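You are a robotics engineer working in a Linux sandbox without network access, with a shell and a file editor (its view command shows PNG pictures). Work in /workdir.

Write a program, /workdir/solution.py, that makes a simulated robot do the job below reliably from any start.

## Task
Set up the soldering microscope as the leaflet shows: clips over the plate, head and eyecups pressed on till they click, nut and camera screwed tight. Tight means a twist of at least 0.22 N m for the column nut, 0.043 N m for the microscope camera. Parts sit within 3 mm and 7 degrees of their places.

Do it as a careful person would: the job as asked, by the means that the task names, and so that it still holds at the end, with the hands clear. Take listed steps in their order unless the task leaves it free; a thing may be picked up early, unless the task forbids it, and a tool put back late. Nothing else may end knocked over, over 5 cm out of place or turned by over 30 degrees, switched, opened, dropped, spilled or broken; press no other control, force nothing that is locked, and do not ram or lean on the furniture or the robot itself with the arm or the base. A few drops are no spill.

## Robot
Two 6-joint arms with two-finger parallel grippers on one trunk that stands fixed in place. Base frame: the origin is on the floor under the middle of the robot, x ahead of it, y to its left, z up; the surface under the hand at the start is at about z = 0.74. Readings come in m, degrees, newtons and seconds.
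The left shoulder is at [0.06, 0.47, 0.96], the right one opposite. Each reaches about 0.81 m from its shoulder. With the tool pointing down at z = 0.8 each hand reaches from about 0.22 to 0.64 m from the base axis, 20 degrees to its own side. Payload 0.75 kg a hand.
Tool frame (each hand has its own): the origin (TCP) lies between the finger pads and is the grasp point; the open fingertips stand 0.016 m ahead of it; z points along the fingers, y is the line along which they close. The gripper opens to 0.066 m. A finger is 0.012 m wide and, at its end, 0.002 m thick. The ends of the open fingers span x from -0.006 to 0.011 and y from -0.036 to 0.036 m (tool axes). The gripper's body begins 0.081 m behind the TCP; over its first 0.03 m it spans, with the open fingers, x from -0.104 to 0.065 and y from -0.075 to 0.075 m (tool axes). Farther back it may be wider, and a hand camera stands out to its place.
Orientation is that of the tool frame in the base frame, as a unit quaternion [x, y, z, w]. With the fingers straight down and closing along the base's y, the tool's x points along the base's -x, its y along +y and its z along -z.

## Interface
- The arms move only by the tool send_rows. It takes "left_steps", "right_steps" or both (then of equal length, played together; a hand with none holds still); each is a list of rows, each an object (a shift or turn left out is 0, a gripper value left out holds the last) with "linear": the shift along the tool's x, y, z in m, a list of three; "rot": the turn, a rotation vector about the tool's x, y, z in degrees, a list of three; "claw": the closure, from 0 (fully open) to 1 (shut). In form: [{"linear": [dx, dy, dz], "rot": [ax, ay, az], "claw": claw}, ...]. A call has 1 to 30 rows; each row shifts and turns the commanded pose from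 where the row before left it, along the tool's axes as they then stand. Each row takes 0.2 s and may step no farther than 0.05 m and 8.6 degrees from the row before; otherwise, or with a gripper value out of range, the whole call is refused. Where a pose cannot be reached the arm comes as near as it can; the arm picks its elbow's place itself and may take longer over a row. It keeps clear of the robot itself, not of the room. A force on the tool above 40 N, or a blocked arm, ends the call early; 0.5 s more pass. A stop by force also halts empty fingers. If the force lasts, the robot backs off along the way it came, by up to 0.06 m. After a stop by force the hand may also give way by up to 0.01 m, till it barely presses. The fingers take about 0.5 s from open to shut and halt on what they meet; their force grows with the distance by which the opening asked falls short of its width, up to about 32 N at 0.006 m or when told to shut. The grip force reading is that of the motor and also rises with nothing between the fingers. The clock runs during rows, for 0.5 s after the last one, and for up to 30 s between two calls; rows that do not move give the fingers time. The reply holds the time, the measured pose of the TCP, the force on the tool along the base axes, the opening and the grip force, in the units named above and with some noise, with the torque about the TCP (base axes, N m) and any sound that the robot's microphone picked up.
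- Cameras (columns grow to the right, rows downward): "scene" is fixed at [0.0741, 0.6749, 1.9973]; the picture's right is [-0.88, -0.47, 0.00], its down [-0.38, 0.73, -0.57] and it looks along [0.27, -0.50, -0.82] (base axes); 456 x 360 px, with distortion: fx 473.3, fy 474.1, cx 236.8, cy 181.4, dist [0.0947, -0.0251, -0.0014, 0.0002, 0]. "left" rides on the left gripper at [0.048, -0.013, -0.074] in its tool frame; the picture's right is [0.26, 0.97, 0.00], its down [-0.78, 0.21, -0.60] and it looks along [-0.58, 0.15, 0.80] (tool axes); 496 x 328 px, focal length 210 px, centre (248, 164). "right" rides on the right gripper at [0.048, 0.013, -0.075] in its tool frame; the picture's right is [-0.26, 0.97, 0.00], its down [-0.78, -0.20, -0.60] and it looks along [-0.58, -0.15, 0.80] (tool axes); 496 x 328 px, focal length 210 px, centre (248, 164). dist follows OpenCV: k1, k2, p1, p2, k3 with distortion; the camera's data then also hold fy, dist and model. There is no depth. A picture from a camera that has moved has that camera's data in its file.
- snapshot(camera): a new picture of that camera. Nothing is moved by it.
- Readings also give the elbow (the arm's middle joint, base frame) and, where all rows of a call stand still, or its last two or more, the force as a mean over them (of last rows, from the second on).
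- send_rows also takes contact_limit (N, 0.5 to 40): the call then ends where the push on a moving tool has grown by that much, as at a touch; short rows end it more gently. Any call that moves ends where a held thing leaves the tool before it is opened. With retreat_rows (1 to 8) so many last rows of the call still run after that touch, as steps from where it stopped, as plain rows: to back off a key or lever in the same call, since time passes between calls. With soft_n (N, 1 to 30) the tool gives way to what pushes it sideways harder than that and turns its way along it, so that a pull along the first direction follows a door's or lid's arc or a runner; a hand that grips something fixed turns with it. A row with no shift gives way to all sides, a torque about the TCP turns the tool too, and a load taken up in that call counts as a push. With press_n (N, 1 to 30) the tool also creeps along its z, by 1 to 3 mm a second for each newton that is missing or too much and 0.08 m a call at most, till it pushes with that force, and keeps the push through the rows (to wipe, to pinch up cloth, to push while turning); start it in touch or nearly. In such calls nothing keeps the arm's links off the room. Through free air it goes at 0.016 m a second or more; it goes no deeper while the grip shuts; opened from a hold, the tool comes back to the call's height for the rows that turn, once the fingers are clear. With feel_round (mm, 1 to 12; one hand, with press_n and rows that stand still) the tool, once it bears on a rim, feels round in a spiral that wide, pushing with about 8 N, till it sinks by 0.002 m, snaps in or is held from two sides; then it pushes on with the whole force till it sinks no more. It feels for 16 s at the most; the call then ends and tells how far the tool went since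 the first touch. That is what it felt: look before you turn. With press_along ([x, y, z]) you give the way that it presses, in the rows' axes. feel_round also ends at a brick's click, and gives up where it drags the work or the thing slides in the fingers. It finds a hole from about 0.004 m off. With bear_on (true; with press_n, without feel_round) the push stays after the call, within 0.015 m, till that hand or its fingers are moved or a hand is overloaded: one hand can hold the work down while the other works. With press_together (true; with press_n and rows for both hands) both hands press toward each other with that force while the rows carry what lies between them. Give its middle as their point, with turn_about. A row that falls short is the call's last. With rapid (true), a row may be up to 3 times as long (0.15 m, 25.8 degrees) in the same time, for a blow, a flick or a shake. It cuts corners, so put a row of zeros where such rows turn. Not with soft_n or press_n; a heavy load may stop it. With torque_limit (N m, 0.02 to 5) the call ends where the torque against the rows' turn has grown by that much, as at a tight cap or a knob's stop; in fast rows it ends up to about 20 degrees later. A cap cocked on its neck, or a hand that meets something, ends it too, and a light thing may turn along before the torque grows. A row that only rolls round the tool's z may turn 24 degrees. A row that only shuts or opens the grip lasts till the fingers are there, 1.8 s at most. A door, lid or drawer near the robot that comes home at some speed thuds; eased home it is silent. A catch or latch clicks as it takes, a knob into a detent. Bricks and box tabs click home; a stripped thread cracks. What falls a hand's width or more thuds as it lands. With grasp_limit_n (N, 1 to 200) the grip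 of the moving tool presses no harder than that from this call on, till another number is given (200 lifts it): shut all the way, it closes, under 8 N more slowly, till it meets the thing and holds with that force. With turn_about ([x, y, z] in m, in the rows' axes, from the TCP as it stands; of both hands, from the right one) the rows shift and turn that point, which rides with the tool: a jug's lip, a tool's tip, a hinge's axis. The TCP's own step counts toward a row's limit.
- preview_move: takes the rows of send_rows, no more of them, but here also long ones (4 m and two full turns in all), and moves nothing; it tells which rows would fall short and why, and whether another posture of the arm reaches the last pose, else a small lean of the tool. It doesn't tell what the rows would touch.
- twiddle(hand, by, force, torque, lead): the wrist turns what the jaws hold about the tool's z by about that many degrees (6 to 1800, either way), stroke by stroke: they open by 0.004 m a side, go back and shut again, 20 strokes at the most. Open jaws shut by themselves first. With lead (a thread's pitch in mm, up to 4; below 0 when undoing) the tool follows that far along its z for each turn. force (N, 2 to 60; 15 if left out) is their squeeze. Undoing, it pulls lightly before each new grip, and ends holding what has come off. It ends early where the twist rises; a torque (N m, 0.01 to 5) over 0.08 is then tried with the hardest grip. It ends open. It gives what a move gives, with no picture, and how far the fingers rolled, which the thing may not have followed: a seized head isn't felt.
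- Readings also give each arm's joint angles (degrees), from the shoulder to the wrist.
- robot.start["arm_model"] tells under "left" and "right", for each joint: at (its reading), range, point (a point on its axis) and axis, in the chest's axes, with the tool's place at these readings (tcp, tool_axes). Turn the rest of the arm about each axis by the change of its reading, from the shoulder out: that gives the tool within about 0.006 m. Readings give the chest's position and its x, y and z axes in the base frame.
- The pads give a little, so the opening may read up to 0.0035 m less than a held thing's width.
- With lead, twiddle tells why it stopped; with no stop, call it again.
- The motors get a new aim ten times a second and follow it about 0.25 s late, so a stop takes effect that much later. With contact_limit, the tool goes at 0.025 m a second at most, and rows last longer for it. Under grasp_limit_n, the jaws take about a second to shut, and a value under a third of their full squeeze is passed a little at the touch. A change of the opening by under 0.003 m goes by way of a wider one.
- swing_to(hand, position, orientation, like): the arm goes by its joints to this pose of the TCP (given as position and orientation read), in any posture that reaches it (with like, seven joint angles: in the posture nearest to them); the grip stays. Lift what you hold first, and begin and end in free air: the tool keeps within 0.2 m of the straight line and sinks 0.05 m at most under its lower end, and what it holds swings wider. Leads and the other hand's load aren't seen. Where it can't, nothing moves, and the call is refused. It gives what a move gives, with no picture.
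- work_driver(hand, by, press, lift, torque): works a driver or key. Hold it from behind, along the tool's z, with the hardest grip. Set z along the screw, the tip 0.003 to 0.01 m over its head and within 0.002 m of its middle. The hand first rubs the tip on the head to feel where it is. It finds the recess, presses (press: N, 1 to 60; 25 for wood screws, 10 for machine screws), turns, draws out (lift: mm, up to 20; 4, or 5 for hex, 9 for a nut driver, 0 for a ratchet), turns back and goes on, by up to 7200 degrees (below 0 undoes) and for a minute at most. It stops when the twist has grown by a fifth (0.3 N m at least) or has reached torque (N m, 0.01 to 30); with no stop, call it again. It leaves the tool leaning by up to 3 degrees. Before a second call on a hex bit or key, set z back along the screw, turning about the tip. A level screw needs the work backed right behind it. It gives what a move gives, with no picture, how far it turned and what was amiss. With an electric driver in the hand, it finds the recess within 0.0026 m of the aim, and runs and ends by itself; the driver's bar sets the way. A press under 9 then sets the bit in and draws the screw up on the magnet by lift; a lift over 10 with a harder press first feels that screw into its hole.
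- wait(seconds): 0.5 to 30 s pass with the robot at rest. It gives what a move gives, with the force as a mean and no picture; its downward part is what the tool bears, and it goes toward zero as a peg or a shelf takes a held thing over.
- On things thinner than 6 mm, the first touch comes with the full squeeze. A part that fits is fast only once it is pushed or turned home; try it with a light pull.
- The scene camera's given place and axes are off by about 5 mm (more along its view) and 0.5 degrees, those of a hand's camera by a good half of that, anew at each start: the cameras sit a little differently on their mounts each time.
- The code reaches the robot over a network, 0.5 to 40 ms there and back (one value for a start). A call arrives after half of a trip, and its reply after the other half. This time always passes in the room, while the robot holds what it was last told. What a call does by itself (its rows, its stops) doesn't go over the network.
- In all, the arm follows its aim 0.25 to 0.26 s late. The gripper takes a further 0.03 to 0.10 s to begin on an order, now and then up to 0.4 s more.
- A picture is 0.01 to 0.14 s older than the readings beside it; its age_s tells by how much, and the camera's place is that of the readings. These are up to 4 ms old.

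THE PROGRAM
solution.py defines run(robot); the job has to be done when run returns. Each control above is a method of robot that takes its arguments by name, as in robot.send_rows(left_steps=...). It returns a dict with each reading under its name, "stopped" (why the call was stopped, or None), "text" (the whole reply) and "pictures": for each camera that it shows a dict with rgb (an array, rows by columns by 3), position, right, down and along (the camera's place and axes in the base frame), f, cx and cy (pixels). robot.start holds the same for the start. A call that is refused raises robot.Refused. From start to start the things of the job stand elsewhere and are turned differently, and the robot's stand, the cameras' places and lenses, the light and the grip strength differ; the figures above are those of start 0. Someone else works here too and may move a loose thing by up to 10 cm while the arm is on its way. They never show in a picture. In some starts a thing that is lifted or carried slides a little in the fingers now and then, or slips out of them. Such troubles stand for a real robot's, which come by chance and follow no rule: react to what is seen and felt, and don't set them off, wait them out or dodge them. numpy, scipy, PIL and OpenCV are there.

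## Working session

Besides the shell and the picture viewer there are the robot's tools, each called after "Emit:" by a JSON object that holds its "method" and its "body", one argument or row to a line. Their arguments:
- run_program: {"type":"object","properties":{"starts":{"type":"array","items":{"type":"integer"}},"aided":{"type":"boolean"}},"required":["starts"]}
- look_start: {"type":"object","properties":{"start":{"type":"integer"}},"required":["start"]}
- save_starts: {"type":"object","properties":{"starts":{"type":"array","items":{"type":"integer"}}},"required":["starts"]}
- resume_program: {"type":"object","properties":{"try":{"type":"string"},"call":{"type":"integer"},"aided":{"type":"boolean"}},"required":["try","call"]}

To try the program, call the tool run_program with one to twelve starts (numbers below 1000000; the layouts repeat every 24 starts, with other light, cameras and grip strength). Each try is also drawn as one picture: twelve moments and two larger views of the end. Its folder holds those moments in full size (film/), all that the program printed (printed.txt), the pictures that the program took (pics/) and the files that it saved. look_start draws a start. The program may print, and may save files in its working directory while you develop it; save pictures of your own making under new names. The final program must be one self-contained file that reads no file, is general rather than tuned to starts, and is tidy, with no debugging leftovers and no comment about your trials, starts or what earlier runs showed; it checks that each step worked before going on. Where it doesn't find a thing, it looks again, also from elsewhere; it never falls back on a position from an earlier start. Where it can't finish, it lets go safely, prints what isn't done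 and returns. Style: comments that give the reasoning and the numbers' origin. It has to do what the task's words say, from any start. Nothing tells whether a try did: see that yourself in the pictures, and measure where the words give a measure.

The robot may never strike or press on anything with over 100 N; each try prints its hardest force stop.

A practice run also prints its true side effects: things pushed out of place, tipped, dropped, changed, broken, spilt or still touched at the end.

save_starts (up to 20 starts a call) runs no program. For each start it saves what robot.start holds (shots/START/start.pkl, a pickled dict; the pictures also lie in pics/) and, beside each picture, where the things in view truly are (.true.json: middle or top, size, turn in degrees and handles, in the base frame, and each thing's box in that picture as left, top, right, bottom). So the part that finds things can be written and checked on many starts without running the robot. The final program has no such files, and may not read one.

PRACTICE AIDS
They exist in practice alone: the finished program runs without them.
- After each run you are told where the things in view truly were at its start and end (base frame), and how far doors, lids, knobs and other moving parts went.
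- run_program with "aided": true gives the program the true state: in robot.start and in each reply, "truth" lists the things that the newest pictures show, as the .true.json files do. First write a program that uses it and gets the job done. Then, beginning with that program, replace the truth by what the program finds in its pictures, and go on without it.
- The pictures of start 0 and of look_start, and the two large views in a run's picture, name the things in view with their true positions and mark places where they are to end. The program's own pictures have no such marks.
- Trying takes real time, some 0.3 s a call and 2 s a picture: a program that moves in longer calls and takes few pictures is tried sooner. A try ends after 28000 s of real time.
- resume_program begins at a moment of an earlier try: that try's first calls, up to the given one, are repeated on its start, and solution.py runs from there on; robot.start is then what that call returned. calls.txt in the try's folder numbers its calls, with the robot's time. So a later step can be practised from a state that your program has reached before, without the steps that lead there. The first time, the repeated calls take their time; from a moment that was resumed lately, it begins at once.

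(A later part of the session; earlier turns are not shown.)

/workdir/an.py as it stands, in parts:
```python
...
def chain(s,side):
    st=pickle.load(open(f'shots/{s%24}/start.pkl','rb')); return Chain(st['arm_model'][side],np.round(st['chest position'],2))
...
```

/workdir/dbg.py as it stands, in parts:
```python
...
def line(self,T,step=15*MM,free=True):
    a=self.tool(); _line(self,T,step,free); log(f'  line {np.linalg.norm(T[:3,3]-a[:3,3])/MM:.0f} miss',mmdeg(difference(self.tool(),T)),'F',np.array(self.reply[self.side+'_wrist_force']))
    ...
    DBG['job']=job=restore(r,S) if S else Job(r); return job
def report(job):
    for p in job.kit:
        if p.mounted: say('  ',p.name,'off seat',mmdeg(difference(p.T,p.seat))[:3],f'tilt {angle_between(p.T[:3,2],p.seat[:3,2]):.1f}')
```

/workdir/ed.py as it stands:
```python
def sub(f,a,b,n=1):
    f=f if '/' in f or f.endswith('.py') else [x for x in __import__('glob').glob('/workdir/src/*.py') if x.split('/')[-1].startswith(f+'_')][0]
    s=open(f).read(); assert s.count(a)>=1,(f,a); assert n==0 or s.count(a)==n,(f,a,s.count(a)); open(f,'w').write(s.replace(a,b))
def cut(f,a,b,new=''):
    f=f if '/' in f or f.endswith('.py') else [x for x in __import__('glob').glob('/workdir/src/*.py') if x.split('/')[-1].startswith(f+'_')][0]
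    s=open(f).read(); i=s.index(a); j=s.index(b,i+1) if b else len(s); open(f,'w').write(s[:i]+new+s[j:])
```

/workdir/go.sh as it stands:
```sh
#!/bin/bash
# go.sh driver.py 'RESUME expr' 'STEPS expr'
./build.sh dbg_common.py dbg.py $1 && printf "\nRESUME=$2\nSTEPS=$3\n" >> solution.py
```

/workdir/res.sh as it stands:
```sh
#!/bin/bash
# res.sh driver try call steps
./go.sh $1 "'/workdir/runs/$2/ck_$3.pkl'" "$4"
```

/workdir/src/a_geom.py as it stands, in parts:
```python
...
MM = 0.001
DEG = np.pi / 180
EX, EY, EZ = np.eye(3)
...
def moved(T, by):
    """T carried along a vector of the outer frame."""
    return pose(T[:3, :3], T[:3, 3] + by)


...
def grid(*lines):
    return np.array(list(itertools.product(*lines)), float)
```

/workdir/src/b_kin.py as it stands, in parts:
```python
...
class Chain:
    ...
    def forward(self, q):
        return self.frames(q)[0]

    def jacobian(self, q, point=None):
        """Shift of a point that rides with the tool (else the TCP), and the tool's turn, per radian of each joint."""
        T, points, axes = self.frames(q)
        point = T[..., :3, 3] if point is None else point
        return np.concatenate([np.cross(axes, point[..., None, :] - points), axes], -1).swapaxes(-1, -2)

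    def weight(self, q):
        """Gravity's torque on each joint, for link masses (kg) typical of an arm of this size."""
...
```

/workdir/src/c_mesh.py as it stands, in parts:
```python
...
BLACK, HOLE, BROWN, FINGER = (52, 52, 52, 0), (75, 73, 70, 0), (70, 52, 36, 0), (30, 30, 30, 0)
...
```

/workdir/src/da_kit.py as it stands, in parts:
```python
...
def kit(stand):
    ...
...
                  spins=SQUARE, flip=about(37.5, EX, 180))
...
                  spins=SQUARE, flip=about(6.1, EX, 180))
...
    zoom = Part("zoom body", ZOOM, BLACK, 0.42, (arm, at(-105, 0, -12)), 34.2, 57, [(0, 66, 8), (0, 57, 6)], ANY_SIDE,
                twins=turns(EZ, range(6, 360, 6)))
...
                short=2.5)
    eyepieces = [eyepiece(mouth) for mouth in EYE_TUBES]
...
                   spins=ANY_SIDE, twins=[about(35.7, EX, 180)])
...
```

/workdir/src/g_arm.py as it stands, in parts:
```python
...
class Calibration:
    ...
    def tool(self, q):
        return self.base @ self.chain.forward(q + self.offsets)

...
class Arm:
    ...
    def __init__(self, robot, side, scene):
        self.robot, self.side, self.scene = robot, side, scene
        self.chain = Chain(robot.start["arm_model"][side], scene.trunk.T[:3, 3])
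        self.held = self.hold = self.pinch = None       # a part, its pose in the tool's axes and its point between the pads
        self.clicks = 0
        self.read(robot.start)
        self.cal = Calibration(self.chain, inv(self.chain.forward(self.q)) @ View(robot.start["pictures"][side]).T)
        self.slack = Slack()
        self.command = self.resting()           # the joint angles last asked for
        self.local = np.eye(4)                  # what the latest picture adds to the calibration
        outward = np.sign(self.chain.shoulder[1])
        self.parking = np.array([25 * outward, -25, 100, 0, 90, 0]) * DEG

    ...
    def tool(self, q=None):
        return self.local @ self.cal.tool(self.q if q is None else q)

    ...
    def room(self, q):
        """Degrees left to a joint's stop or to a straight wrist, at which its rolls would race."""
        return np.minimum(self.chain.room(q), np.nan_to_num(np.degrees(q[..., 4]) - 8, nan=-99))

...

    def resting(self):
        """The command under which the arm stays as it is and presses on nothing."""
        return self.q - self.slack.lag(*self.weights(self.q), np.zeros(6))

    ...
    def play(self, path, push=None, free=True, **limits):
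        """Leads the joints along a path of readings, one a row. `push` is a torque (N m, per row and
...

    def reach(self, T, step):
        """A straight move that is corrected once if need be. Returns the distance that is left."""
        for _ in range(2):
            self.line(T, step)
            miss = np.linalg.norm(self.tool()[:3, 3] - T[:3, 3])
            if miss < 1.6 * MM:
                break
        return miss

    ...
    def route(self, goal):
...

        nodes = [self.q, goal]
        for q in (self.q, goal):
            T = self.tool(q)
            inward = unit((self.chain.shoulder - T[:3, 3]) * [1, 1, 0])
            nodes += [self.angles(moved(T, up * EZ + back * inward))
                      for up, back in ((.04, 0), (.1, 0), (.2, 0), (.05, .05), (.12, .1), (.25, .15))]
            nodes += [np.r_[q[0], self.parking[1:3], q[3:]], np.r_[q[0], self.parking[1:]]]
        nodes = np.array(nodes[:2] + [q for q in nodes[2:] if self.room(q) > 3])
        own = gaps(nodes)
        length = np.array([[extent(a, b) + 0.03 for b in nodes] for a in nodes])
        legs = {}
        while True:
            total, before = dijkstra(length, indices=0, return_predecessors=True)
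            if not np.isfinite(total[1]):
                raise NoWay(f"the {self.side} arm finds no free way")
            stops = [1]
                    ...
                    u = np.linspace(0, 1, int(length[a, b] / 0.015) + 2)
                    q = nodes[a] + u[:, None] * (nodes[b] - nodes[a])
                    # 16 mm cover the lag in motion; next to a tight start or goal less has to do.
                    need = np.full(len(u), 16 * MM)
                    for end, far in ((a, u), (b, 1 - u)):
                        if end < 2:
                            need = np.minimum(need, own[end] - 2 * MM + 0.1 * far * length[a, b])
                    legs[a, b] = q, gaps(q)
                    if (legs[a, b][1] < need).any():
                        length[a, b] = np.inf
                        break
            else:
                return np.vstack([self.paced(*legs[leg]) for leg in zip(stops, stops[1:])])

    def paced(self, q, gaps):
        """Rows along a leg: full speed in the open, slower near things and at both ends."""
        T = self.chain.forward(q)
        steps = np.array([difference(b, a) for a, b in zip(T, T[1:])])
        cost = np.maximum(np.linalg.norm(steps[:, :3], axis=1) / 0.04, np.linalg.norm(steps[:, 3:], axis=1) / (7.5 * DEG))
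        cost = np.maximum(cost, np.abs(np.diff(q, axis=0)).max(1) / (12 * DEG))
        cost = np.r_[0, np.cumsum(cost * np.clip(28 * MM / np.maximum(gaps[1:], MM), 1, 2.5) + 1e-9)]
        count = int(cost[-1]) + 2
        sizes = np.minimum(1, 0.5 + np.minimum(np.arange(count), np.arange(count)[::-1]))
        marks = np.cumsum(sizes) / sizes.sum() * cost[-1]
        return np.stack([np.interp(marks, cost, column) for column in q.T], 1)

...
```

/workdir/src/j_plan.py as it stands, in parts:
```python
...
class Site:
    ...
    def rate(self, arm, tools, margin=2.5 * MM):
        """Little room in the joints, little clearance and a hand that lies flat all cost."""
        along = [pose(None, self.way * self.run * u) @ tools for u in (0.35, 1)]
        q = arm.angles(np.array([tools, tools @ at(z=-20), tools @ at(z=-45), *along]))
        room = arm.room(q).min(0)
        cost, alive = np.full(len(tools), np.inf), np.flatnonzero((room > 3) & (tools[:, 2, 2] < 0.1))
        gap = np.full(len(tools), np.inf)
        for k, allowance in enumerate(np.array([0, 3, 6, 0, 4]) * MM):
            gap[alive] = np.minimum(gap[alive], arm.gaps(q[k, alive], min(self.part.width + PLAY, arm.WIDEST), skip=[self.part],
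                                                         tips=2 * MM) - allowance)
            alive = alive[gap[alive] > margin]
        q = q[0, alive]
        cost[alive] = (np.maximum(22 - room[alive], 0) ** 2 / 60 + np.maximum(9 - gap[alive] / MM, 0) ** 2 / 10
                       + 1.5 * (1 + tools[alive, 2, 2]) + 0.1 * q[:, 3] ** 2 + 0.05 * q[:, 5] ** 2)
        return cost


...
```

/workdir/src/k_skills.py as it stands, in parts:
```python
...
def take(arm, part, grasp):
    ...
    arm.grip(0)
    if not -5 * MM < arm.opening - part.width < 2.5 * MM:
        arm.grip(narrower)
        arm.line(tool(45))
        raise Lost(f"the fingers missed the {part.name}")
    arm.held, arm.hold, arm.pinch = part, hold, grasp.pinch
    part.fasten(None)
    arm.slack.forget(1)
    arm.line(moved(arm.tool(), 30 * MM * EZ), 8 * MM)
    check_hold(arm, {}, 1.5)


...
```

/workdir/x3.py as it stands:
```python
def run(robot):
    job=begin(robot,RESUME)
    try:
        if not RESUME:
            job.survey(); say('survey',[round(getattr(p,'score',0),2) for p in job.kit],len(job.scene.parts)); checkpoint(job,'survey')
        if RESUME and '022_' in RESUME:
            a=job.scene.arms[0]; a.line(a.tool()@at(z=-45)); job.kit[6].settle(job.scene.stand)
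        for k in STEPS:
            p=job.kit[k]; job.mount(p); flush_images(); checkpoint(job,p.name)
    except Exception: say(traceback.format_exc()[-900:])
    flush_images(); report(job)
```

```bash
cd /workdir && python - <<'E'
from ed import *
sub('g','''    def resting(self):''','''    def spare(self, q, part):
        """N m that the shoulder has left for rising with a part in the hand. Its sag shows the arm to weigh 0.73 of the typical."""
        reach = np.linalg.norm((self.chain.forward(q)[..., :3, 3] - self.chain.shoulder)[..., :2], axis=-1)
        return self.strength - 0.73 * self.chain.weight(q)[..., 1] - (0 if part is None else 9.81 * part.mass * reach)

    def resting(self):''')
sub('g','''        self.clicks = 0
''','''        self.clicks = 0
        self.strength = 9.2                     # N m that the shoulder lifts surely; friction stalls it from 9.5 on
''')
sub('g','''    def reach(self, T, step):''','''    def hoist(self, rise):
        """Lifts the held part straight up. Where that is too much for the shoulder, elbow and wrist do it, tilting the part a little."""
        if self.spare(self.q, self.held) > 0:
            return self.line(moved(self.tool(), rise * EZ), 8 * MM)
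        path = [self.q]
        while len(path) <= 6 and self.room(path[-1]) > 2:
            J = self.chain.jacobian(path[-1]) * np.outer([1, 1, 1, 0.04, 0.04, 0.04], np.arange(6) != 1)
            path.append(path[-1] + np.linalg.lstsq(J, np.r_[rise / 6 * EZ, 0, 0, 0], rcond=1e-6)[0])
        self.play(path)

    def reach(self, T, step):''')
sub('g','''        nodes = np.array(nodes[:2] + [q for''','''        if self.spare(self.q, self.held) < 0.2:             # folding the hand inward relieves the shoulder
            waist, shoulder, elbow, roll, pitch, spin = self.q
            for raised, folded in grid([6, 14, 30], [25, 50, 75, 100]) * DEG:
                wrist = [roll * 0.5 ** (folded / (25 * DEG)), min(pitch + folded, 120 * DEG), spin]
                nodes += [np.r_[waist, shoulder - back, max(elbow - raised, 23 * DEG) + back, wrist] for back in (0, 25 * DEG)]
        nodes = np.array(nodes[:2] + [q for''')
sub('g','''                    if (legs[a, b][1] < need).any():
''','''                    stalls = q[-1, 1] < q[0, 1] and self.spare(q, self.held).min() < 0
                    if stalls or (legs[a, b][1] < need).any():
''')
sub('g','''        cost = np.r_[0, np.cumsum(''','''        cost = np.maximum(cost, -np.diff(q[:, 1]) / DEG / (1 + 2.2 * np.maximum(self.spare(q[1:], self.held), 0)))
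        cost = np.r_[0, np.cumsum(''')
sub('g','slower near things and at both ends.','slower near things, at both ends and for a laden shoulder that rises.')
sub('k','''    arm.line(moved(arm.tool(), 30 * MM * EZ), 8 * MM)
''','''    arm.hoist(30 * MM)
''')
sub('j','''0.05 * q[:, 5] ** 2)''','''0.05 * q[:, 5] ** 2
                       + 2 * np.maximum(0.4 - arm.spare(q, self.part), 0))''')
sub('j','little clearance and a hand that lies flat all cost','little clearance, a hand that lies flat and a laden shoulder all cost')
sub('da','[(0, 66, 8), (0, 57, 6)]','[(0, 57, 6), (0, 66, 8)]')
sub('da','ZOOM, BLACK, 0.42','ZOOM, BLACK, 0.4')
sub('dbg.py',"def report(job):\n    for p in job.kit:\n        if p.mounted: say","def report(job):\n    for p in job.kit:\n        if p.mounted: log")
sub('x3.py','[-900:]','[-330:]')
E
./res.sh x3.py 026_start21 440 '[8,9,10,11]'
```

```text
2216 solution.py
```

Emit:
{"method": "resume_program", "body": {
  "try": "026_start21",
  "call": 440,
  "aided": true
}}

```text
start 21: the program ran to its end; ended at 864 s after 57 calls; force stops 0; side effects: mi zoom is still touched; picture: runs/036_start21/film.png
truly, at the start (base frame, m): stage plate middle [0.271, 0.173, 0.753], turned -123.0 degrees; stage clip middle [0.38, 0.428, 0.745], turned 129.0 degrees; stage clip middle [0.341, 0.346, 0.753], turned -174.0 degrees; long spacer middle [0.441, 0.306, 0.785], turned 88.0 degrees; focus arm middle [0.444, 0.236, 0.773], turned -90.0 degrees; red collar middle [0.362, 0.12, 0.754], turned 84.0 degrees; ring light middle [0.501, 0.404, 0.759], turned 5.0 degrees; zoom body middle [0.579, -0.038, 0.785], turned 63.0 degrees; eyepiece middle [0.394, -0.205, 0.773], turned 71.0 degrees; eyepiece middle [0.317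, -0.453, 0.765], turned -30.0 degrees; camera adapter middle [0.312, -0.267, 0.776], turned -132.0 degrees; column nut middle [0.492, 0.336, 0.756], turned -90.0 degrees; microscope head middle [0.394, -0.4, 0.781], turned 94.0 degrees; eyecup middle [0.589, 0.046, 0.748], turned -127.0 degrees; eyecup middle [0.497, -0.384, 0.754], turned -78.0 degrees; microscope camera middle [0.607, -0.118, 0.761], turned -96.0 degrees
truly, at the end (base frame, m): stage plate middle [0.352, 0.001, 0.773], turned -148.0 degrees; stage clip middle [0.38, 0.428, 0.745], turned 129.0 degrees; stage clip middle [0.37, 0.035, 0.776], turned -25.0 degrees; long spacer middle [0.458, 0.001, 0.819], turned 90.0 degrees; focus arm middle [0.4, 0.001, 0.882], turned -90.0 degrees; red collar middle [0.458, 0.002, 0.913], turned 89.0 degrees; ring light middle [0.352, 0.0, 0.865], turned -60.0 degrees; zoom body middle [0.358, 0.0, 0.892], turned -87.0 degrees; eyepiece middle [0.394, -0.205, 0.773], turned 71.0 degrees; eyepiece middle [0.317, -0.453, 0.765], turned -30.0 degrees; camera adapter middle [0.312, -0.267, 0.776], turned -132.0 degrees; column nut middle [0.457, 0.002, 0.927], turned 1.0 degrees; microscope head middle [0.394, -0.401, 0.781], turned 94.0 degrees; eyecup middle [0.589, 0.046, 0.748], turned -127.0 degrees; eyecup middle [0.497, -0.384, 0.754], turned -78.0 degrees; microscope camera middle [0.607, -0.118, 0.761], turned -96.0 degrees
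[440] PLAN zoom body right cost 4.3 lean -40 final False 3s
[466] PLAN zoom body right cost 0.5 lean 10 final True 1s
[497] elf,*a,**k); log(f' {name}{tuple(round(x,4) for x in a)} h {h/MM:.1f} -> {self.height/MM:.1f}',np.array(self.arm.reply[self.arm.side+'_wrist_force'])); return r
                     ~^^^^^^^^^^^^^
  File "solution.py", line 1979, in lower
    raise Trouble(f"the {self.part.name} sticks")
<run_path>.Trouble: the zoom body sticks
```

```bash
cd /workdir; ls; wc -l src/*; ls runs | tail -5; ls runs/036_start21; cat runs/036_start21/log.txt | tail -120
```

```text
__pycache__
an.py
ba0.py
ba1.py
ba2.py
ba_state0.pkl
ba_state1.pkl
ba_state2.pkl
ba_state3.pkl
build.sh
cams.pkl
chk_kin.py
crop.py
crops.py
dbg.py
dbg_common.py
dims.json
e1.py
e2.py
e3.py
e4.py
e5.py
e6.py
ed.py
geo.py
go.sh
lib.py
lib0.py
lib1.py
loadsv.py
old
pics
plot.py
rect.py
res.sh
runs
shapes_t.py
shots
solution.py
src
start0
sv
t1.py
t10.py
t11.py
t12.py
t13.py
t14.py
t15.py
t16.py
t17.py
t18.py
t2.py
t3.py
t4.py
t5.py
t6.py
t7.py
t8.py
t9.py
tr.py
v
view.py
views.py
x1.py
x2.py
x3.py
x4.py
   110 src/a_geom.py
    87 src/b_kin.py
   166 src/c_mesh.py
    82 src/d_shapes.py
   119 src/da_kit.py
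   276 src/e_vision.py
    68 src/f_scene.py
   366 src/g_arm.py
   147 src/h_survey.py
   242 src/i_find.py
   138 src/j_plan.py
   217 src/k_skills.py
    32 src/l_screw.py
    38 src/m_job.py
  2088 total
032_start21
033_start21
034_start21
035_start21
036_start21
calls.txt
film
film.png
im_471.jpg
im_497.jpg
log.txt
obs.pkl
pics
printed.txt
solution.py
[440] PLAN zoom body right cost 4.3 lean -40 final False 3s
[445] look local [ 0.2  0.3  0.6 -0.2  0.  -0.1] stand [0.6 0.6 0.2] 0.81 | zoom body 0.79/668 d[-0.6  0.1 -0.7  0.3  0.1 -0.1] truth-me [-0.2 -0.3 -0.2] tilt 0/0
[446]   line 25 miss [-1.1  0.6 -0.4 -0.2  0.4  0.1] F [-10.2  -7.6   2. ]
[447] look local [ 0.3 -0.   0.3 -0.1  0.1 -0.1] stand [0.5 0.6 0.2] 0.78 | zoom body 0.78/1429 d[-0.3  0.1 -0.3  0.1  0.1  0. ] truth-me [ 0.1 -0.3  0. ] tilt 0/0
[448]   line 12 miss [ 0.5  0.3  1.1  0.1 -0.3  0.1] F [-9.8 -7.9  2.6]
[449]   line 9 miss [-1.1  0.1  0.  -0.  -0.3  0.1] F [-10.1  -7.7   2.1]
[450]   grip 0.0 -> 54.9 33.6 [ 0.4 -0.1 -0.   0.1  0.1 -0.1]
[451]    mass zoom body 0.28 +- 0.05
[451]   line 30 miss [ 2.2  3.3  3.2  1.  -0.  -0.4] F [ 2.   1.6 -9. ]
[452] look local [-0.2 -0.3  0.3 -0.   0.1 -0.1] stand [0.3 0.7 0.3] 0.77 | held 0.79/810 d[-0.1 -0.2 -0.2 -0.2 -0.5  0.2] truth-me [-0.2 -0.   0.5] tilt 1/1
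[456] look local [-0.3 -0.   0.3 -0.   0.1 -0.1] stand [0.3 0.7 0.3] 0.00 | held 0.74/804 d[-0.   0.   0.1 -0.2  0.   0. ] truth-me [ 0.4  0.  -0.4] tilt 2/2
[457]    mass zoom body 0.07 +- 0.02
[457]   line 25 miss [ 6.5 -1.8  6.3 -1.4 -1.6  0.7] F [ 1.2  0.  -0.5]
[458] look local [-0.3 -0.2 -0.1  0.   0.1 -0.1] stand [0.3 0.7 0.3] 0.00 | held 0.74/801 d[-0.  -0.  -0.  -0.  -0.   0.1] truth-me [-0.2  0.3 -0.1] tilt 2/2
[459]    mass zoom body 0.11 +- 0.02
[459]   line 13 miss [ 2.8 -2.1  3.  -1.  -0.7  0.6] F [ 0.7  1.7 -0.6]
[460]   line 13 miss [ 1.7 -1.6  2.8 -0.7 -0.6  0.3] F [-0.2 -1.7  2.6]
[460]  enter() h 18.3 -> 0.4 [-0.2 -1.7  2.6]
[461]   line 4 miss [ 1.9 -1.6  3.2 -0.8 -0.5  0.4] F [1.  2.1 3.5]
[462] look local [-0.3 -0.2  0.1  0.   0.   0. ] stand [0.3 0.7 0.3] 0.00 | held 0.76/807 d[-0.   0.  -0.  -0.1 -0.   0.1] truth-me [-0.1 -0.3 -0.4] tilt 1/1
[462]  lower() h 0.4 -> 0.6 [1.  2.1 3.5]
[463]   grip 66.0 -> 66.3 0.0 [-3.8  1.6 -2.8  0.9  0.9 -0.6]
[464]   line 13 miss [-3.7  1.3 -1.7  0.7  1.1 -0.6] F [ 0.1 -1.1 -5.2]
[465]   line 28 miss [-3.3  1.1 -3.1  0.7  1.  -0.2] F [ 1.   0.4 -4.7]
[466] look local [-0.1 -0.4  0.2  0.   0.  -0.1] stand [0.3 0.7 0.3] 0.00 | zoom body 0.82/674 d[ 0.5 -0.8 -0.4  0.2  0.1  0.4] truth-me [ 0.4  0.6 -0.1] tilt 0/1
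[466] PLAN zoom body right cost 0.5 lean 10 final True 1s
[469] look local [-0.  -0.1 -0.1  0.   0.  -0.1] stand [0.3 0.7 0.3] 0.00 | zoom body 0.63/582 d[-0.8  1.  -0.1  0.8  0.7 -0.5] truth-me [0.5 0.2 0. ] tilt 0/0
[470]   line 26 miss [ 0.2  0.6  0.2  0.1 -0.2 -0.1] F [1.  0.1 3.1]
[471] look local [-0.1 -0.2  0.   0.   0.   0. ] stand [0.3 0.7 0.3] 0.00 | zoom body 0.61/1196 d[ 0.   0.  -0.1 -0.1 -0.  -0.5] truth-me [0.4 0.2 0.1] tilt 0/0
[472]   line 12 miss [-0.7 -0.2 -0.8 -0.3  0.2  0.2] F [-8.7 -3.6  2.2]
[473]   line 7 miss [ 0.6  0.8  0.7  0.3 -0.3  0. ] F [-1.5 -1.5  3.6]
[474]   grip 0.0 -> 54.9 33.2 [-0.2 -0.  -0.2  0.   0.1  0.1]
[475]    mass zoom body 0.21 +- 0.08
[475]   line 30 miss [ 0.2  1.4  1.6  0.4 -0.1 -0. ] F [ 1.2 -0.1 -9.2]
[476] look local [ 0.2 -0.2  0.1 -0.  -0.  -0. ] stand [0.3 0.6 0.3] 0.32 | held 0.66/698 d[-0.  -0.2 -0.4  0.5 -0.   0.1] truth-me [-0.2 -0.1  0.3] tilt 0/0
[479] look local [-0.5 -0.2 -0.2 -0.   0.  -0. ] stand [0.5 0.7 0.3] 0.61 | focus arm 0.46/22 d[-1.  -0.  -0.   0.  -0.1  0.1] truth-me [1.5 0.5 0.4] tilt 0/0 | held 0.69/739 d[ 0.1  0.   0.1 -0.1  0.2 -0. ] truth-me [ 0.1 -0.5  0.2] tilt 1/1
[480]    mass zoom body 0.13 +- 0.06
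[480]   line 14 miss [ 1.5  0.7  5.7  0.3 -0.7 -0.2] F [ 7.5 13.1 -1.9]
[481] look local [ 0.1  0.1  0.2  0.1 -0.   0. ] stand [0.5 0.7 0.3] 0.58 | focus arm 0.54/21 d[-0.2 -0.  -0.   0.  -0.  -0.1] truth-me [1.8 0.5 0.4] tilt 0/0 | held 0.69/738 d[ 0.   0.  -0.   0.  -0.  -0.1] truth-me [0.5 0.3 0.3] tilt 1/1
[482]    mass zoom body 0.16 +- 0.06
[482]   line 12 miss [ 0.3  0.7 -0.6 -0.1 -0.2  0.3] F [1.1 1.9 1. ]
[483]   line 8 miss [ 0.7 -0.4 -3.   0.  -0.2  0. ] F [ 7.  11.6 -1.3]
[483]  enter() h 49.4 -> 25.7 [ 7.  11.6 -1.3]
[484]   line 17 miss [ 1.  -0.8 -0.   0.  -0.1  0. ] F [1.6 1.  0.2]
[485]   line 12 miss [ 1.3  0.1  5.1  0.2 -0.3  0. ] F [ 3.   6.4 11.8]
[486] look local [-0.9  0.1 -0.5  0.1 -0.2  0. ] stand [0.9 0.8 0.3] 0.65 | focus arm 0.41/238 d[-1.4  0.2 -0.  -0.1 -0.4  0.3] truth-me [3.3 0.6 0.9] tilt 0/1 | held 0.70/743 d[-0.  -0.   0.   0.1  0.8  0.1] truth-me [0.4 0.3 0.6] tilt 0/0
[487]  stir(3, 0.001, 3) h 2.1 -> 2.1 [ 7.2 11.3 -2. ]
[488]   line 5 miss [ 1.2  0.3  4.9  0.3 -0.2 -0.1] F [-0.4 -2.5  5.6]
[489] look local [-0.3  0.1 -0.1 -0.  -0.1  0. ] stand [0.9 0.8 0.3] 0.67 | focus arm 0.46/223 d[ 0.2  0.2  0.  -0.  -0.   0. ] truth-me [3.1 0.4 0.9] tilt 0/1 | held 0.70/737 d[-0.   0.  -0.   0.1  0.5  0. ] truth-me [ 0.5 -0.7  0.4] tilt 0/1
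[490]  stir(4, 0.002, 4) h 2.2 -> 2.2 [ 6.4  7.9 -5.6]
[491]   line 6 miss [ 1.7 -0.1  5.5  0.1 -0.6 -0.2] F [0.1 0.6 9.5]
[492] look local [-0.3  0.3 -0.5  0.1 -0.  -0. ] stand [0.9 0.8 0.3] 0.61 | focus arm 0.45/225 d[-0.   0.1  0.  -0.1 -0.1  0. ] truth-me [3.2 0.3 0.9] tilt 0/1 | held 0.73/735 d[-0.1 -0.   0.   0.2  1.2  0.2] truth-me [ 0.5 -0.6  0.5] tilt 0/0
[493]  stir(5, 0.003, 5) h 2.3 -> 2.7 [ 8.  14.2  0.9]
[494]   line 6 miss [ 1.2 -0.7  5.6  0.3 -0.4 -0.5] F [ 0.2 -0.2  7. ]
[495] look local [-0.1  0.4 -0.5 -0.  -0.  -0. ] stand [0.9 0.7 0.3] 0.63 | focus arm 0.44/221 d[-0.2  0.   0.1 -0.  -0.1  0.1] truth-me [3.4 0.4 1. ] tilt 0/1 | held 0.71/728 d[-0.2 -0.   0.1  0.   0.6 -0. ] truth-me [-0.2 -0.1  0.3] tilt 1/1
[496]  stir(6, 0.004, 6) h 2.6 -> 2.8 [ 9.9 15.2  1.8]
[497]   line 6 miss [ 1.5 -1.6  6.   0.3 -0.4 -0.8] F [-2.3 -1.3  6.1]
[497] elf,*a,**k); log(f' {name}{tuple(round(x,4) for x in a)} h {h/MM:.1f} -> {self.height/MM:.1f}',np.array(self.arm.reply[self.arm.side+'_wrist_force'])); return r
                     ~^^^^^^^^^^^^^
  File "solution.py", line 1979, in lower
    raise Trouble(f"the {self.part.name} sticks")
<run_path>.Trouble: the zoom body sticks

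[497]    stage plate off seat [-0.  0.  0.] tilt 0.0
[497]    stage clip off seat [-0. -0.  0.] tilt 0.0
[497]    long spacer off seat [0. 0. 0.] tilt 0.0
[497]    focus arm off seat [-3.  -0.3  0.7] tilt 1.0
[497]    red collar off seat [0. 0. 0.] tilt 0.0
[497]    column nut off seat [-0.  0.  0.] tilt 0.0
[497]    ring light off seat [3.1 0.6 1.4] tilt 0.8
```

```bash
cd /workdir; cat src/da_kit.py src/d_shapes.py
```

```text
# ---------------------------------------------------------------- the leaflet's steps

def about(height, axis, degrees):
    return at(z=height) @ turn(axis, degrees) @ at(z=-height)


ANY_SIDE, SQUARE = range(0, 360, 15), (0, 90, 180, 270)
PAD_MIDDLE, FINGERTIP = 3, 16.2                 # the pads' middle along the tool's x and their end along its z, mm
LEANS = np.r_[-165:-60:15, -60:61:10, 75:181:15, -45, 45]


class Part(Thing):
    """A loose part and how it is mounted. Lengths are given in mm.

    key:     the colour by which it is looked for
    mass:    in kg, from the arm's sag under it
    seat:    the thing that takes it, and its pose there
    entry:   how far above that pose it first meets its seat
    width:   what the fingers close on
    grips:   points (x, z) to pinch it at, each with the fingertips' reach past that point; the best first
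    sides:   the directions in which the fingers can lean
    spins:   turns about its axis that change nothing; `flip`: a turn over that changes nothing
    twins:   poses that a picture may confuse with the true one
    short:   how far above its place it stops until it is pressed or screwed home
    tight:   the twist in N m that it is to be screwed to; with none, one that stops short has to click
    """

    def __init__(self, name, shape, key, mass, seat, entry, width, grips, sides=(0,), spins=(0,), flip=None, twins=(),
                 short=0.0, tight=None):
        super().__init__(shape, np.eye(4), name)
        self.key, (self.parent, self.on_parent), self.entry, self.width = key, seat, entry * MM, width * MM
        self.mass, self.spins, self.flip, self.twins = mass, turns(EZ, spins), flip, np.array(twins)
        self.short, self.tight, self.round = short * MM, tight, len(spins) > 4
        self.skin = shape.surface(80)[0]
        self.grasps = self.admitted([Grasp(rank, grip, side, lean)
                                     for rank, grip in enumerate(grips) for side in sides for lean in LEANS])

    @property
    def seat(self):
        return self.parent.T @ self.on_parent

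    @property
    def mounted(self):
        return self.base is not None

    def offset(self):
        """How far it is from its seat: aside and up in m, tilted and turned in degrees."""
        D = inv(self.seat) @ self.T
        if self.flip is not None and D[2, 2] < 0:
            D = D @ self.flip
        turned = 0 if self.round else wrap(heading(D[:, 0]), 360 / len(self.spins))
        return np.hypot(*D[:2, 3]), D[2, 3], angle_between(D[:3, 2], EZ), turned

    def settle(self, stand, height=0.0):
        """A seat fixes place and tilt better than a picture does; only the turn about the axis is kept as seen."""
        self.T = self.seat @ shift(z=height) @ turn(EZ, heading((inv(self.seat) @ self.T)[:, 0]))
        self.fasten(stand)

    def admitted(self, grasps):
        """Those grasps in which the fingers, shut or open, meet the part with their pads alone."""
        skin = self.shape.surface(500)[0]
        x, y, z = np.moveaxis(carry(np.linalg.inv([grasp.T for grasp in grasps]), skin) / MM, -1, 0)
        left, right, inner, outer = (np.interp(z, FINGER_SECTIONS[:, 0], column) for column in FINGER_SECTIONS.T[1:])
        beyond = np.abs(y) - self.width / MM / 2
        swept = (z < FINGERTIP + 1) & (x > left - 0.5) & (x < right + 0.5) & (beyond > inner + 0.6) & (beyond < outer + 8)
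        return [grasp for grasp, bad in zip(grasps, swept.any(1) | (z < -70).any(1)) if not bad]


class Grasp:
    """The tool's pose in a part's axes. The fingers close across the part's axis and lean from it."""

    def __init__(self, rank, grip, side, lean):
        x, z, reach = grip
        self.lean, self.pinch = lean, np.array([x, 0, z]) * MM
        self.T = at(x, 0, z) @ turn(EZ, side) @ turn(EY, 180 - lean) @ at(-PAD_MIDDLE, 0, reach - FINGERTIP)
        self.cost = 0.7 * rank + min(abs(lean) / 25, 2 + abs(lean) / 90)


def kit(stand):
    """The parts in the leaflet's order."""
    def column(height):
        return stand, at(65, 0, height)

    def clip(y):
        leaf = turn(EZ, heading((-25, -y)))     # from its hole toward the plate's middle
        return Part("stage clip", CLIP, STEEL, 0.01, (stand, at(-15, y, 10.4) @ leaf), 9.4, 13, [(0, 27, 2.5)], ANY_SIDE,
                    twins=[about(19.8, EX, 180)])

    def eyepiece(mouth):
        return Part("eyepiece", EYEPIECE, BLACK, 0.06, (head, mouth @ at(z=-21)), 21, 29.8, [(0, 33, 6), (0, 35, 4)],
                    spins=ANY_SIDE, twins=[about(32, EX, 180)])

    def cup(under):
        return Part("eyecup", CUP, GREEN, 0.01, (under, at(z=42.9)), 7.1, 35.4, [(0, 9, 4), (0, 10.5, 3)],
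                    spins=ANY_SIDE, twins=[about(7.8, EX, 180)], short=2.5)

    plate = Part("stage plate", PLATE, BLUE, 0.03, (stand, at(-40, 0, 19.8)), 2.4, 60, [(0, 7, 2.5), (0, 7.5, 1.5)],
                 spins=ANY_SIDE, flip=about(5, EX, 180))
    spacer = Part("long spacer", SPACER, BLACK, 0.05, column(33.3), 136.7, 34, [(0, 62, 8), (0, 50, 8), (0, 37, 8)],
                  spins=SQUARE, flip=about(37.5, EX, 180))
    arm = Part("focus arm", ARM, BLACK, 0.2, column(108.3), 61.7, 44.6, [(-10, 40, 8), (-5, 38, 8), (0, 30, 8)], (0, 180))
    collar = Part("red collar", COLLAR, RED, 0.01, column(158.3), 11.7, 34.2, [(0, 7, 3), (0, 8.5, 2)],
                  spins=SQUARE, flip=about(6.1, EX, 180))
    nut = Part("column nut", NUT, BLACK, 0.02, column(170.5), 14, 37.4, [(0, 10.5, 3.5), (0, 12, 2.5)],
               spins=ANY_SIDE, flip=about(8.35, EX, 180), short=8, tight=0.22)
    light = Part("ring light", LIGHT, YELLOW, 0.04, (arm, at(-105, 0, -6.6)), 20, 58.8, [(0, 25, 2.5), (0, 26, 1.5)], spins=ANY_SIDE)
    zoom = Part("zoom body", ZOOM, BLACK, 0.4, (arm, at(-105, 0, -12)), 34.2, 57, [(0, 57, 6), (0, 66, 8)], ANY_SIDE,
                twins=turns(EZ, range(6, 360, 6)))
    head = Part("microscope head", HEAD, BLACK, 0.35, (zoom, at(z=80.4)), 9.2, 29.6, [(11, 50, 8), (11, 53, 5)], ANY_SIDE,
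                short=2.5)
    eyepieces = [eyepiece(mouth) for mouth in EYE_TUBES]
    adapter = Part("camera adapter", ADAPTER, NAVY, 0.05, (head, at(11, 0, 37.4)), 21, 29.8, [(0, 38, 8), (0, 41, 4)],
                   spins=ANY_SIDE, twins=[about(35.7, EX, 180)])
    camera = Part("microscope camera", CAMERA, RED, 0.08, (adapter, at(z=50.4)), 5.9, 39.2, [(0, 27, 8)], spins=SQUARE,
                  twins=[about(25.3, *way) for way in ((EX, 90), (EX, -90), (EY, 90), (EY, -90), (EX, 180))], short=4, tight=0.043)
    return [plate, clip(50), clip(-50), spacer, arm, collar, nut, light, zoom, head,
            *eyepieces, *map(cup, eyepieces), adapter, camera]


# The kit, in mm, as measured in close pictures. Each part stands as it will when mounted, x away
# from the robot, its origin on its axis at its lowest point; the stand and the board share theirs.
TABLE = Shape(block(400, 600, -40, -8, TABLE_BLUE, at(205)))
BOARD = Shape(prism([(0, 0, 0, -8, BROWN), (145, 380, 0, -8, BROWN), (145, 380, 0, 0, GREY), (0, 0, 0, 0, GREY)]))
HOLDERS = Shape(*[tube(12, 15.5, 0, 11.2, BLACK, at(-105, y)) for y in (-150, -215, -280)],
                tube(18.1, 21.4, 0, 13.2, BLACK, at(90, -160)),
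                *[tube(2.8, 6.4, 0, 11.5, BLACK, at(-70, y)) for y in (255, 305)])
STAND = Shape(block(110, 80, 0, 12.7, WHITE, corner=12, bevel=2), block(104.1, 74.1, 10, 19.8, WHITE),
              tube(30.4, 34, 18, 22.2, BLACK, at(-40)),
              *[rod(2.7, 18, 19.85, HOLE, at(-15, y), sides=16) for y in (50, -50)],
              block(20.8, 20.8, 18, 33.3, WHITE, at(65), corner=3, bevel=0.8),
              block(10.9, 10.9, 30, 170, STEEL, at(65), corner=1, bevel=1.5),
              rod(3.8, 165, 184.5, STEEL, at(65), sides=20))
LEAFLET = Shape(block(1, 210, 0, 297, WHITE, turn(EY, 30)))
PLATE = Shape(lathe([(0, 0, BLUE), (28.8, 0, BLUE), (30, 1.2, BLUE), (30, 9.4, BLUE), (29.4, 10, BLUE), (0, 10, BLUE)]))
CLIP = Shape(lathe([(0, 0, STEEL), (1.5, 0, STEEL), (2.4, 1.2, STEEL), (2.4, 22, STEEL), (0, 22, STEEL)], sides=20),
             rod(6.5, 18.8, 32, STEEL, bevel=1, sides=24), block(21, 3.4, 19.4, 20.2, STEEL, at(21)))
SPACER = Shape(sleeve(11.5, 17, 75, BLACK, 3, 0.5, 1.5))
ARM = Shape(sleeve(11.3, 22.3, 50, WHITE, 3, 0.8, 1.2), block(17.1, 18.9, 0, 43.3, WHITE, at(-38.3), 3, 1.5),
            *[rod(16.4, 19.4, 34.7, BLACK, at(-38, 0, 23.7) @ turn(EX, a), bevel=1) for a in (90, -90)],
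            block(12, 16, 0, 13.35, WHITE, at(-66)), tube(24.2, 33.1, 0, 13.4, WHITE, at(-105), 1.5),
            *[block(4.2, 2.5, 10, 29.3, WHITE, at(-67.6, y)) for y in (7.3, -7.3)])
COLLAR = Shape(sleeve(11.6, 17.1, 12.2, RED, 3.6, 0.8, 1.5))
NUT = Shape(tube(4.2, 18.7, 0, 16.7, BLACK))
LIGHT = Shape(tube(17.9, 23.6, 0, 20, BLACK), tube(17.9, 29.4, 20, 28.8, YELLOW, lead=1.5))
ZOOM = Shape(rod(17, 0, 35, BLACK), rod(28.2, 34.2, 80.4, WHITE, bevel=1), rod(28.5, 51.6, 69.6, BLACK),
             lathe([(0, 78, STEEL), (17.4, 78, STEEL), (17.4, 88.6, STEEL), (16.4, 89.6, STEEL), (12.9, 89.6, GLASS),
                    (0, 89.6, GLASS)]),
             block(8, 3.7, 34.5, 43.2, BLACK, at(32.6)))
EYE_TUBES = [at(-31.8, y, 65.1) @ turn(EY, -30) for y in (31, -31)]          # their mouths
HEAD = Shape(tube(17.8, 26.6, 0, 12, BLACK), block(25.9, 47, 11, 36.4, WHITE, corner=8.3, bevel=1.5),
             tube(12, 14.8, 33, 58.4, STEEL, at(11), 1.4),
             *[solid for T in EYE_TUBES
               for solid in (tube(12, 14.8, -20.8, 0, BLACK, T, 1.2), rod(14.8, -42, -20.8, WHITE, T))])
SHANK = lathe([(0, 0, STEEL), (10.6, 0, STEEL), (11.6, 1, STEEL), (11.6, 22, STEEL), (0, 22, STEEL)])
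EYEPIECE = Shape(SHANK, rod(14.9, 21, 42.9, BLACK, bevel=0.7), rod(12.2, 40, 50, BLACK, bevel=1))
CUP = Shape(lathe([(12.6, 0, GREEN), (15.8, 0, GREEN), (17.8, 15, GREEN), (14.1, 15.7, GREEN), (12.6, 15.7, GREEN),
                   (12.6, 0, GREEN)]))
ADAPTER = Shape(SHANK, rod(14.9, 21, 50.4, NAVY, bevel=0.7),
                lathe([(0, 48, STEEL), (12.1, 48, STEEL), (12.1, 55.6, STEEL), (11.4, 56.3, STEEL), (7.9, 56.3, GLASS),
                       (0, 56.3, GLASS)]))
CAMERA = Shape(tube(12.7, 15.9, 0, 9.7, STEEL), block(19.6, 19.6, 8.8, 41.8, RED, corner=2.9, bevel=0.8))

# The robot's own cross beam with the arms' feet and the camera's mast, in the chest's axes.
TRUNK = Shape(block(120, 610, -190, -125, BLACK, at(50)), rod(30, -125, 1000, BLACK, at(-30), sides=8),
              *[rod(75, -125, 40, BLACK, at(60, y), sides=8) for y in (470, -470)])

# A finger's sections in tool axes, mm: z, least and greatest x, inner and outer y beyond half the opening.
FINGER_SECTIONS = np.array([(-76, -24, 24, 6, 27), (-50, -25, 31, 5.5, 27), (-36, -19.5, 21, 4.6, 23),
                            (16.2, -1.6, 8.5, 0, 1.6)])


def finger_corners(sections, opening, grown=0.0):
    """Both fingers' corners in mm: (finger, section, corner, 3)."""
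    z, x0, x1, y0, y1 = (sections + np.array([0, -1, 1, -1, 1]) * grown).T
    one = np.stack([np.c_[x, y + opening / MM / 2, z] for x, y in ((x1, y1), (x0, y1), (x0, y0), (x1, y0))], 1)
    return np.array([one, one[:, ::-1] * [1, -1, 1]])


def finger_shape(opening):
    """What the fingers hide from the hand's camera, with a small allowance."""
    solids = []
    for rings in finger_corners(FINGER_SECTIONS, opening, 0.7):
        caps = rings[[0, -1]].mean(1, keepdims=True).repeat(4, 1) + [0, 0, 0.7]
        solids.append(Solid(np.concatenate([caps[:1], rings, caps[1:]]), [FINGER] * (len(rings) + 1)))
    return Shape(*solids)


@functools.lru_cache(maxsize=200)
def hand_balls(opening):
    """The gripper as balls (x, y, z, radius) in tool axes, in m."""
    heights = [16.2, 13, 9, 4, -2, -9, -17, -26, -36, -44, -52, -64]
    sections = np.array([[np.interp(z, FINGER_SECTIONS[:, 0], column) for column in FINGER_SECTIONS.T] for z in heights])
    corners = finger_corners(sections, opening)
    fingers = np.concatenate([corners, (corners[:, :, [0, 2]] + corners[:, :, [1, 3]]) / 2], 2).reshape(-1, 3)
    bracket = apply(turn(EY, 25), grid((-14, 0, 14), (-17, 0, 17), (-6, 6))) + [-89, 0, -111]
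    groups = [(fingers, 0), (grid((-17, 0, 17), np.linspace(-66, 66, 9), [-86]), 12),
              (grid([55], (-13, 13), [-80]), 13), (bracket, 10), (grid((-55, -35), [0], [-115]), 20),
              (grid([-8], [0], (-125, -150, -175, -200)), 34)]
    return np.vstack([np.c_[points, np.full(len(points), radius)] for points, radius in groups]) * MM
```

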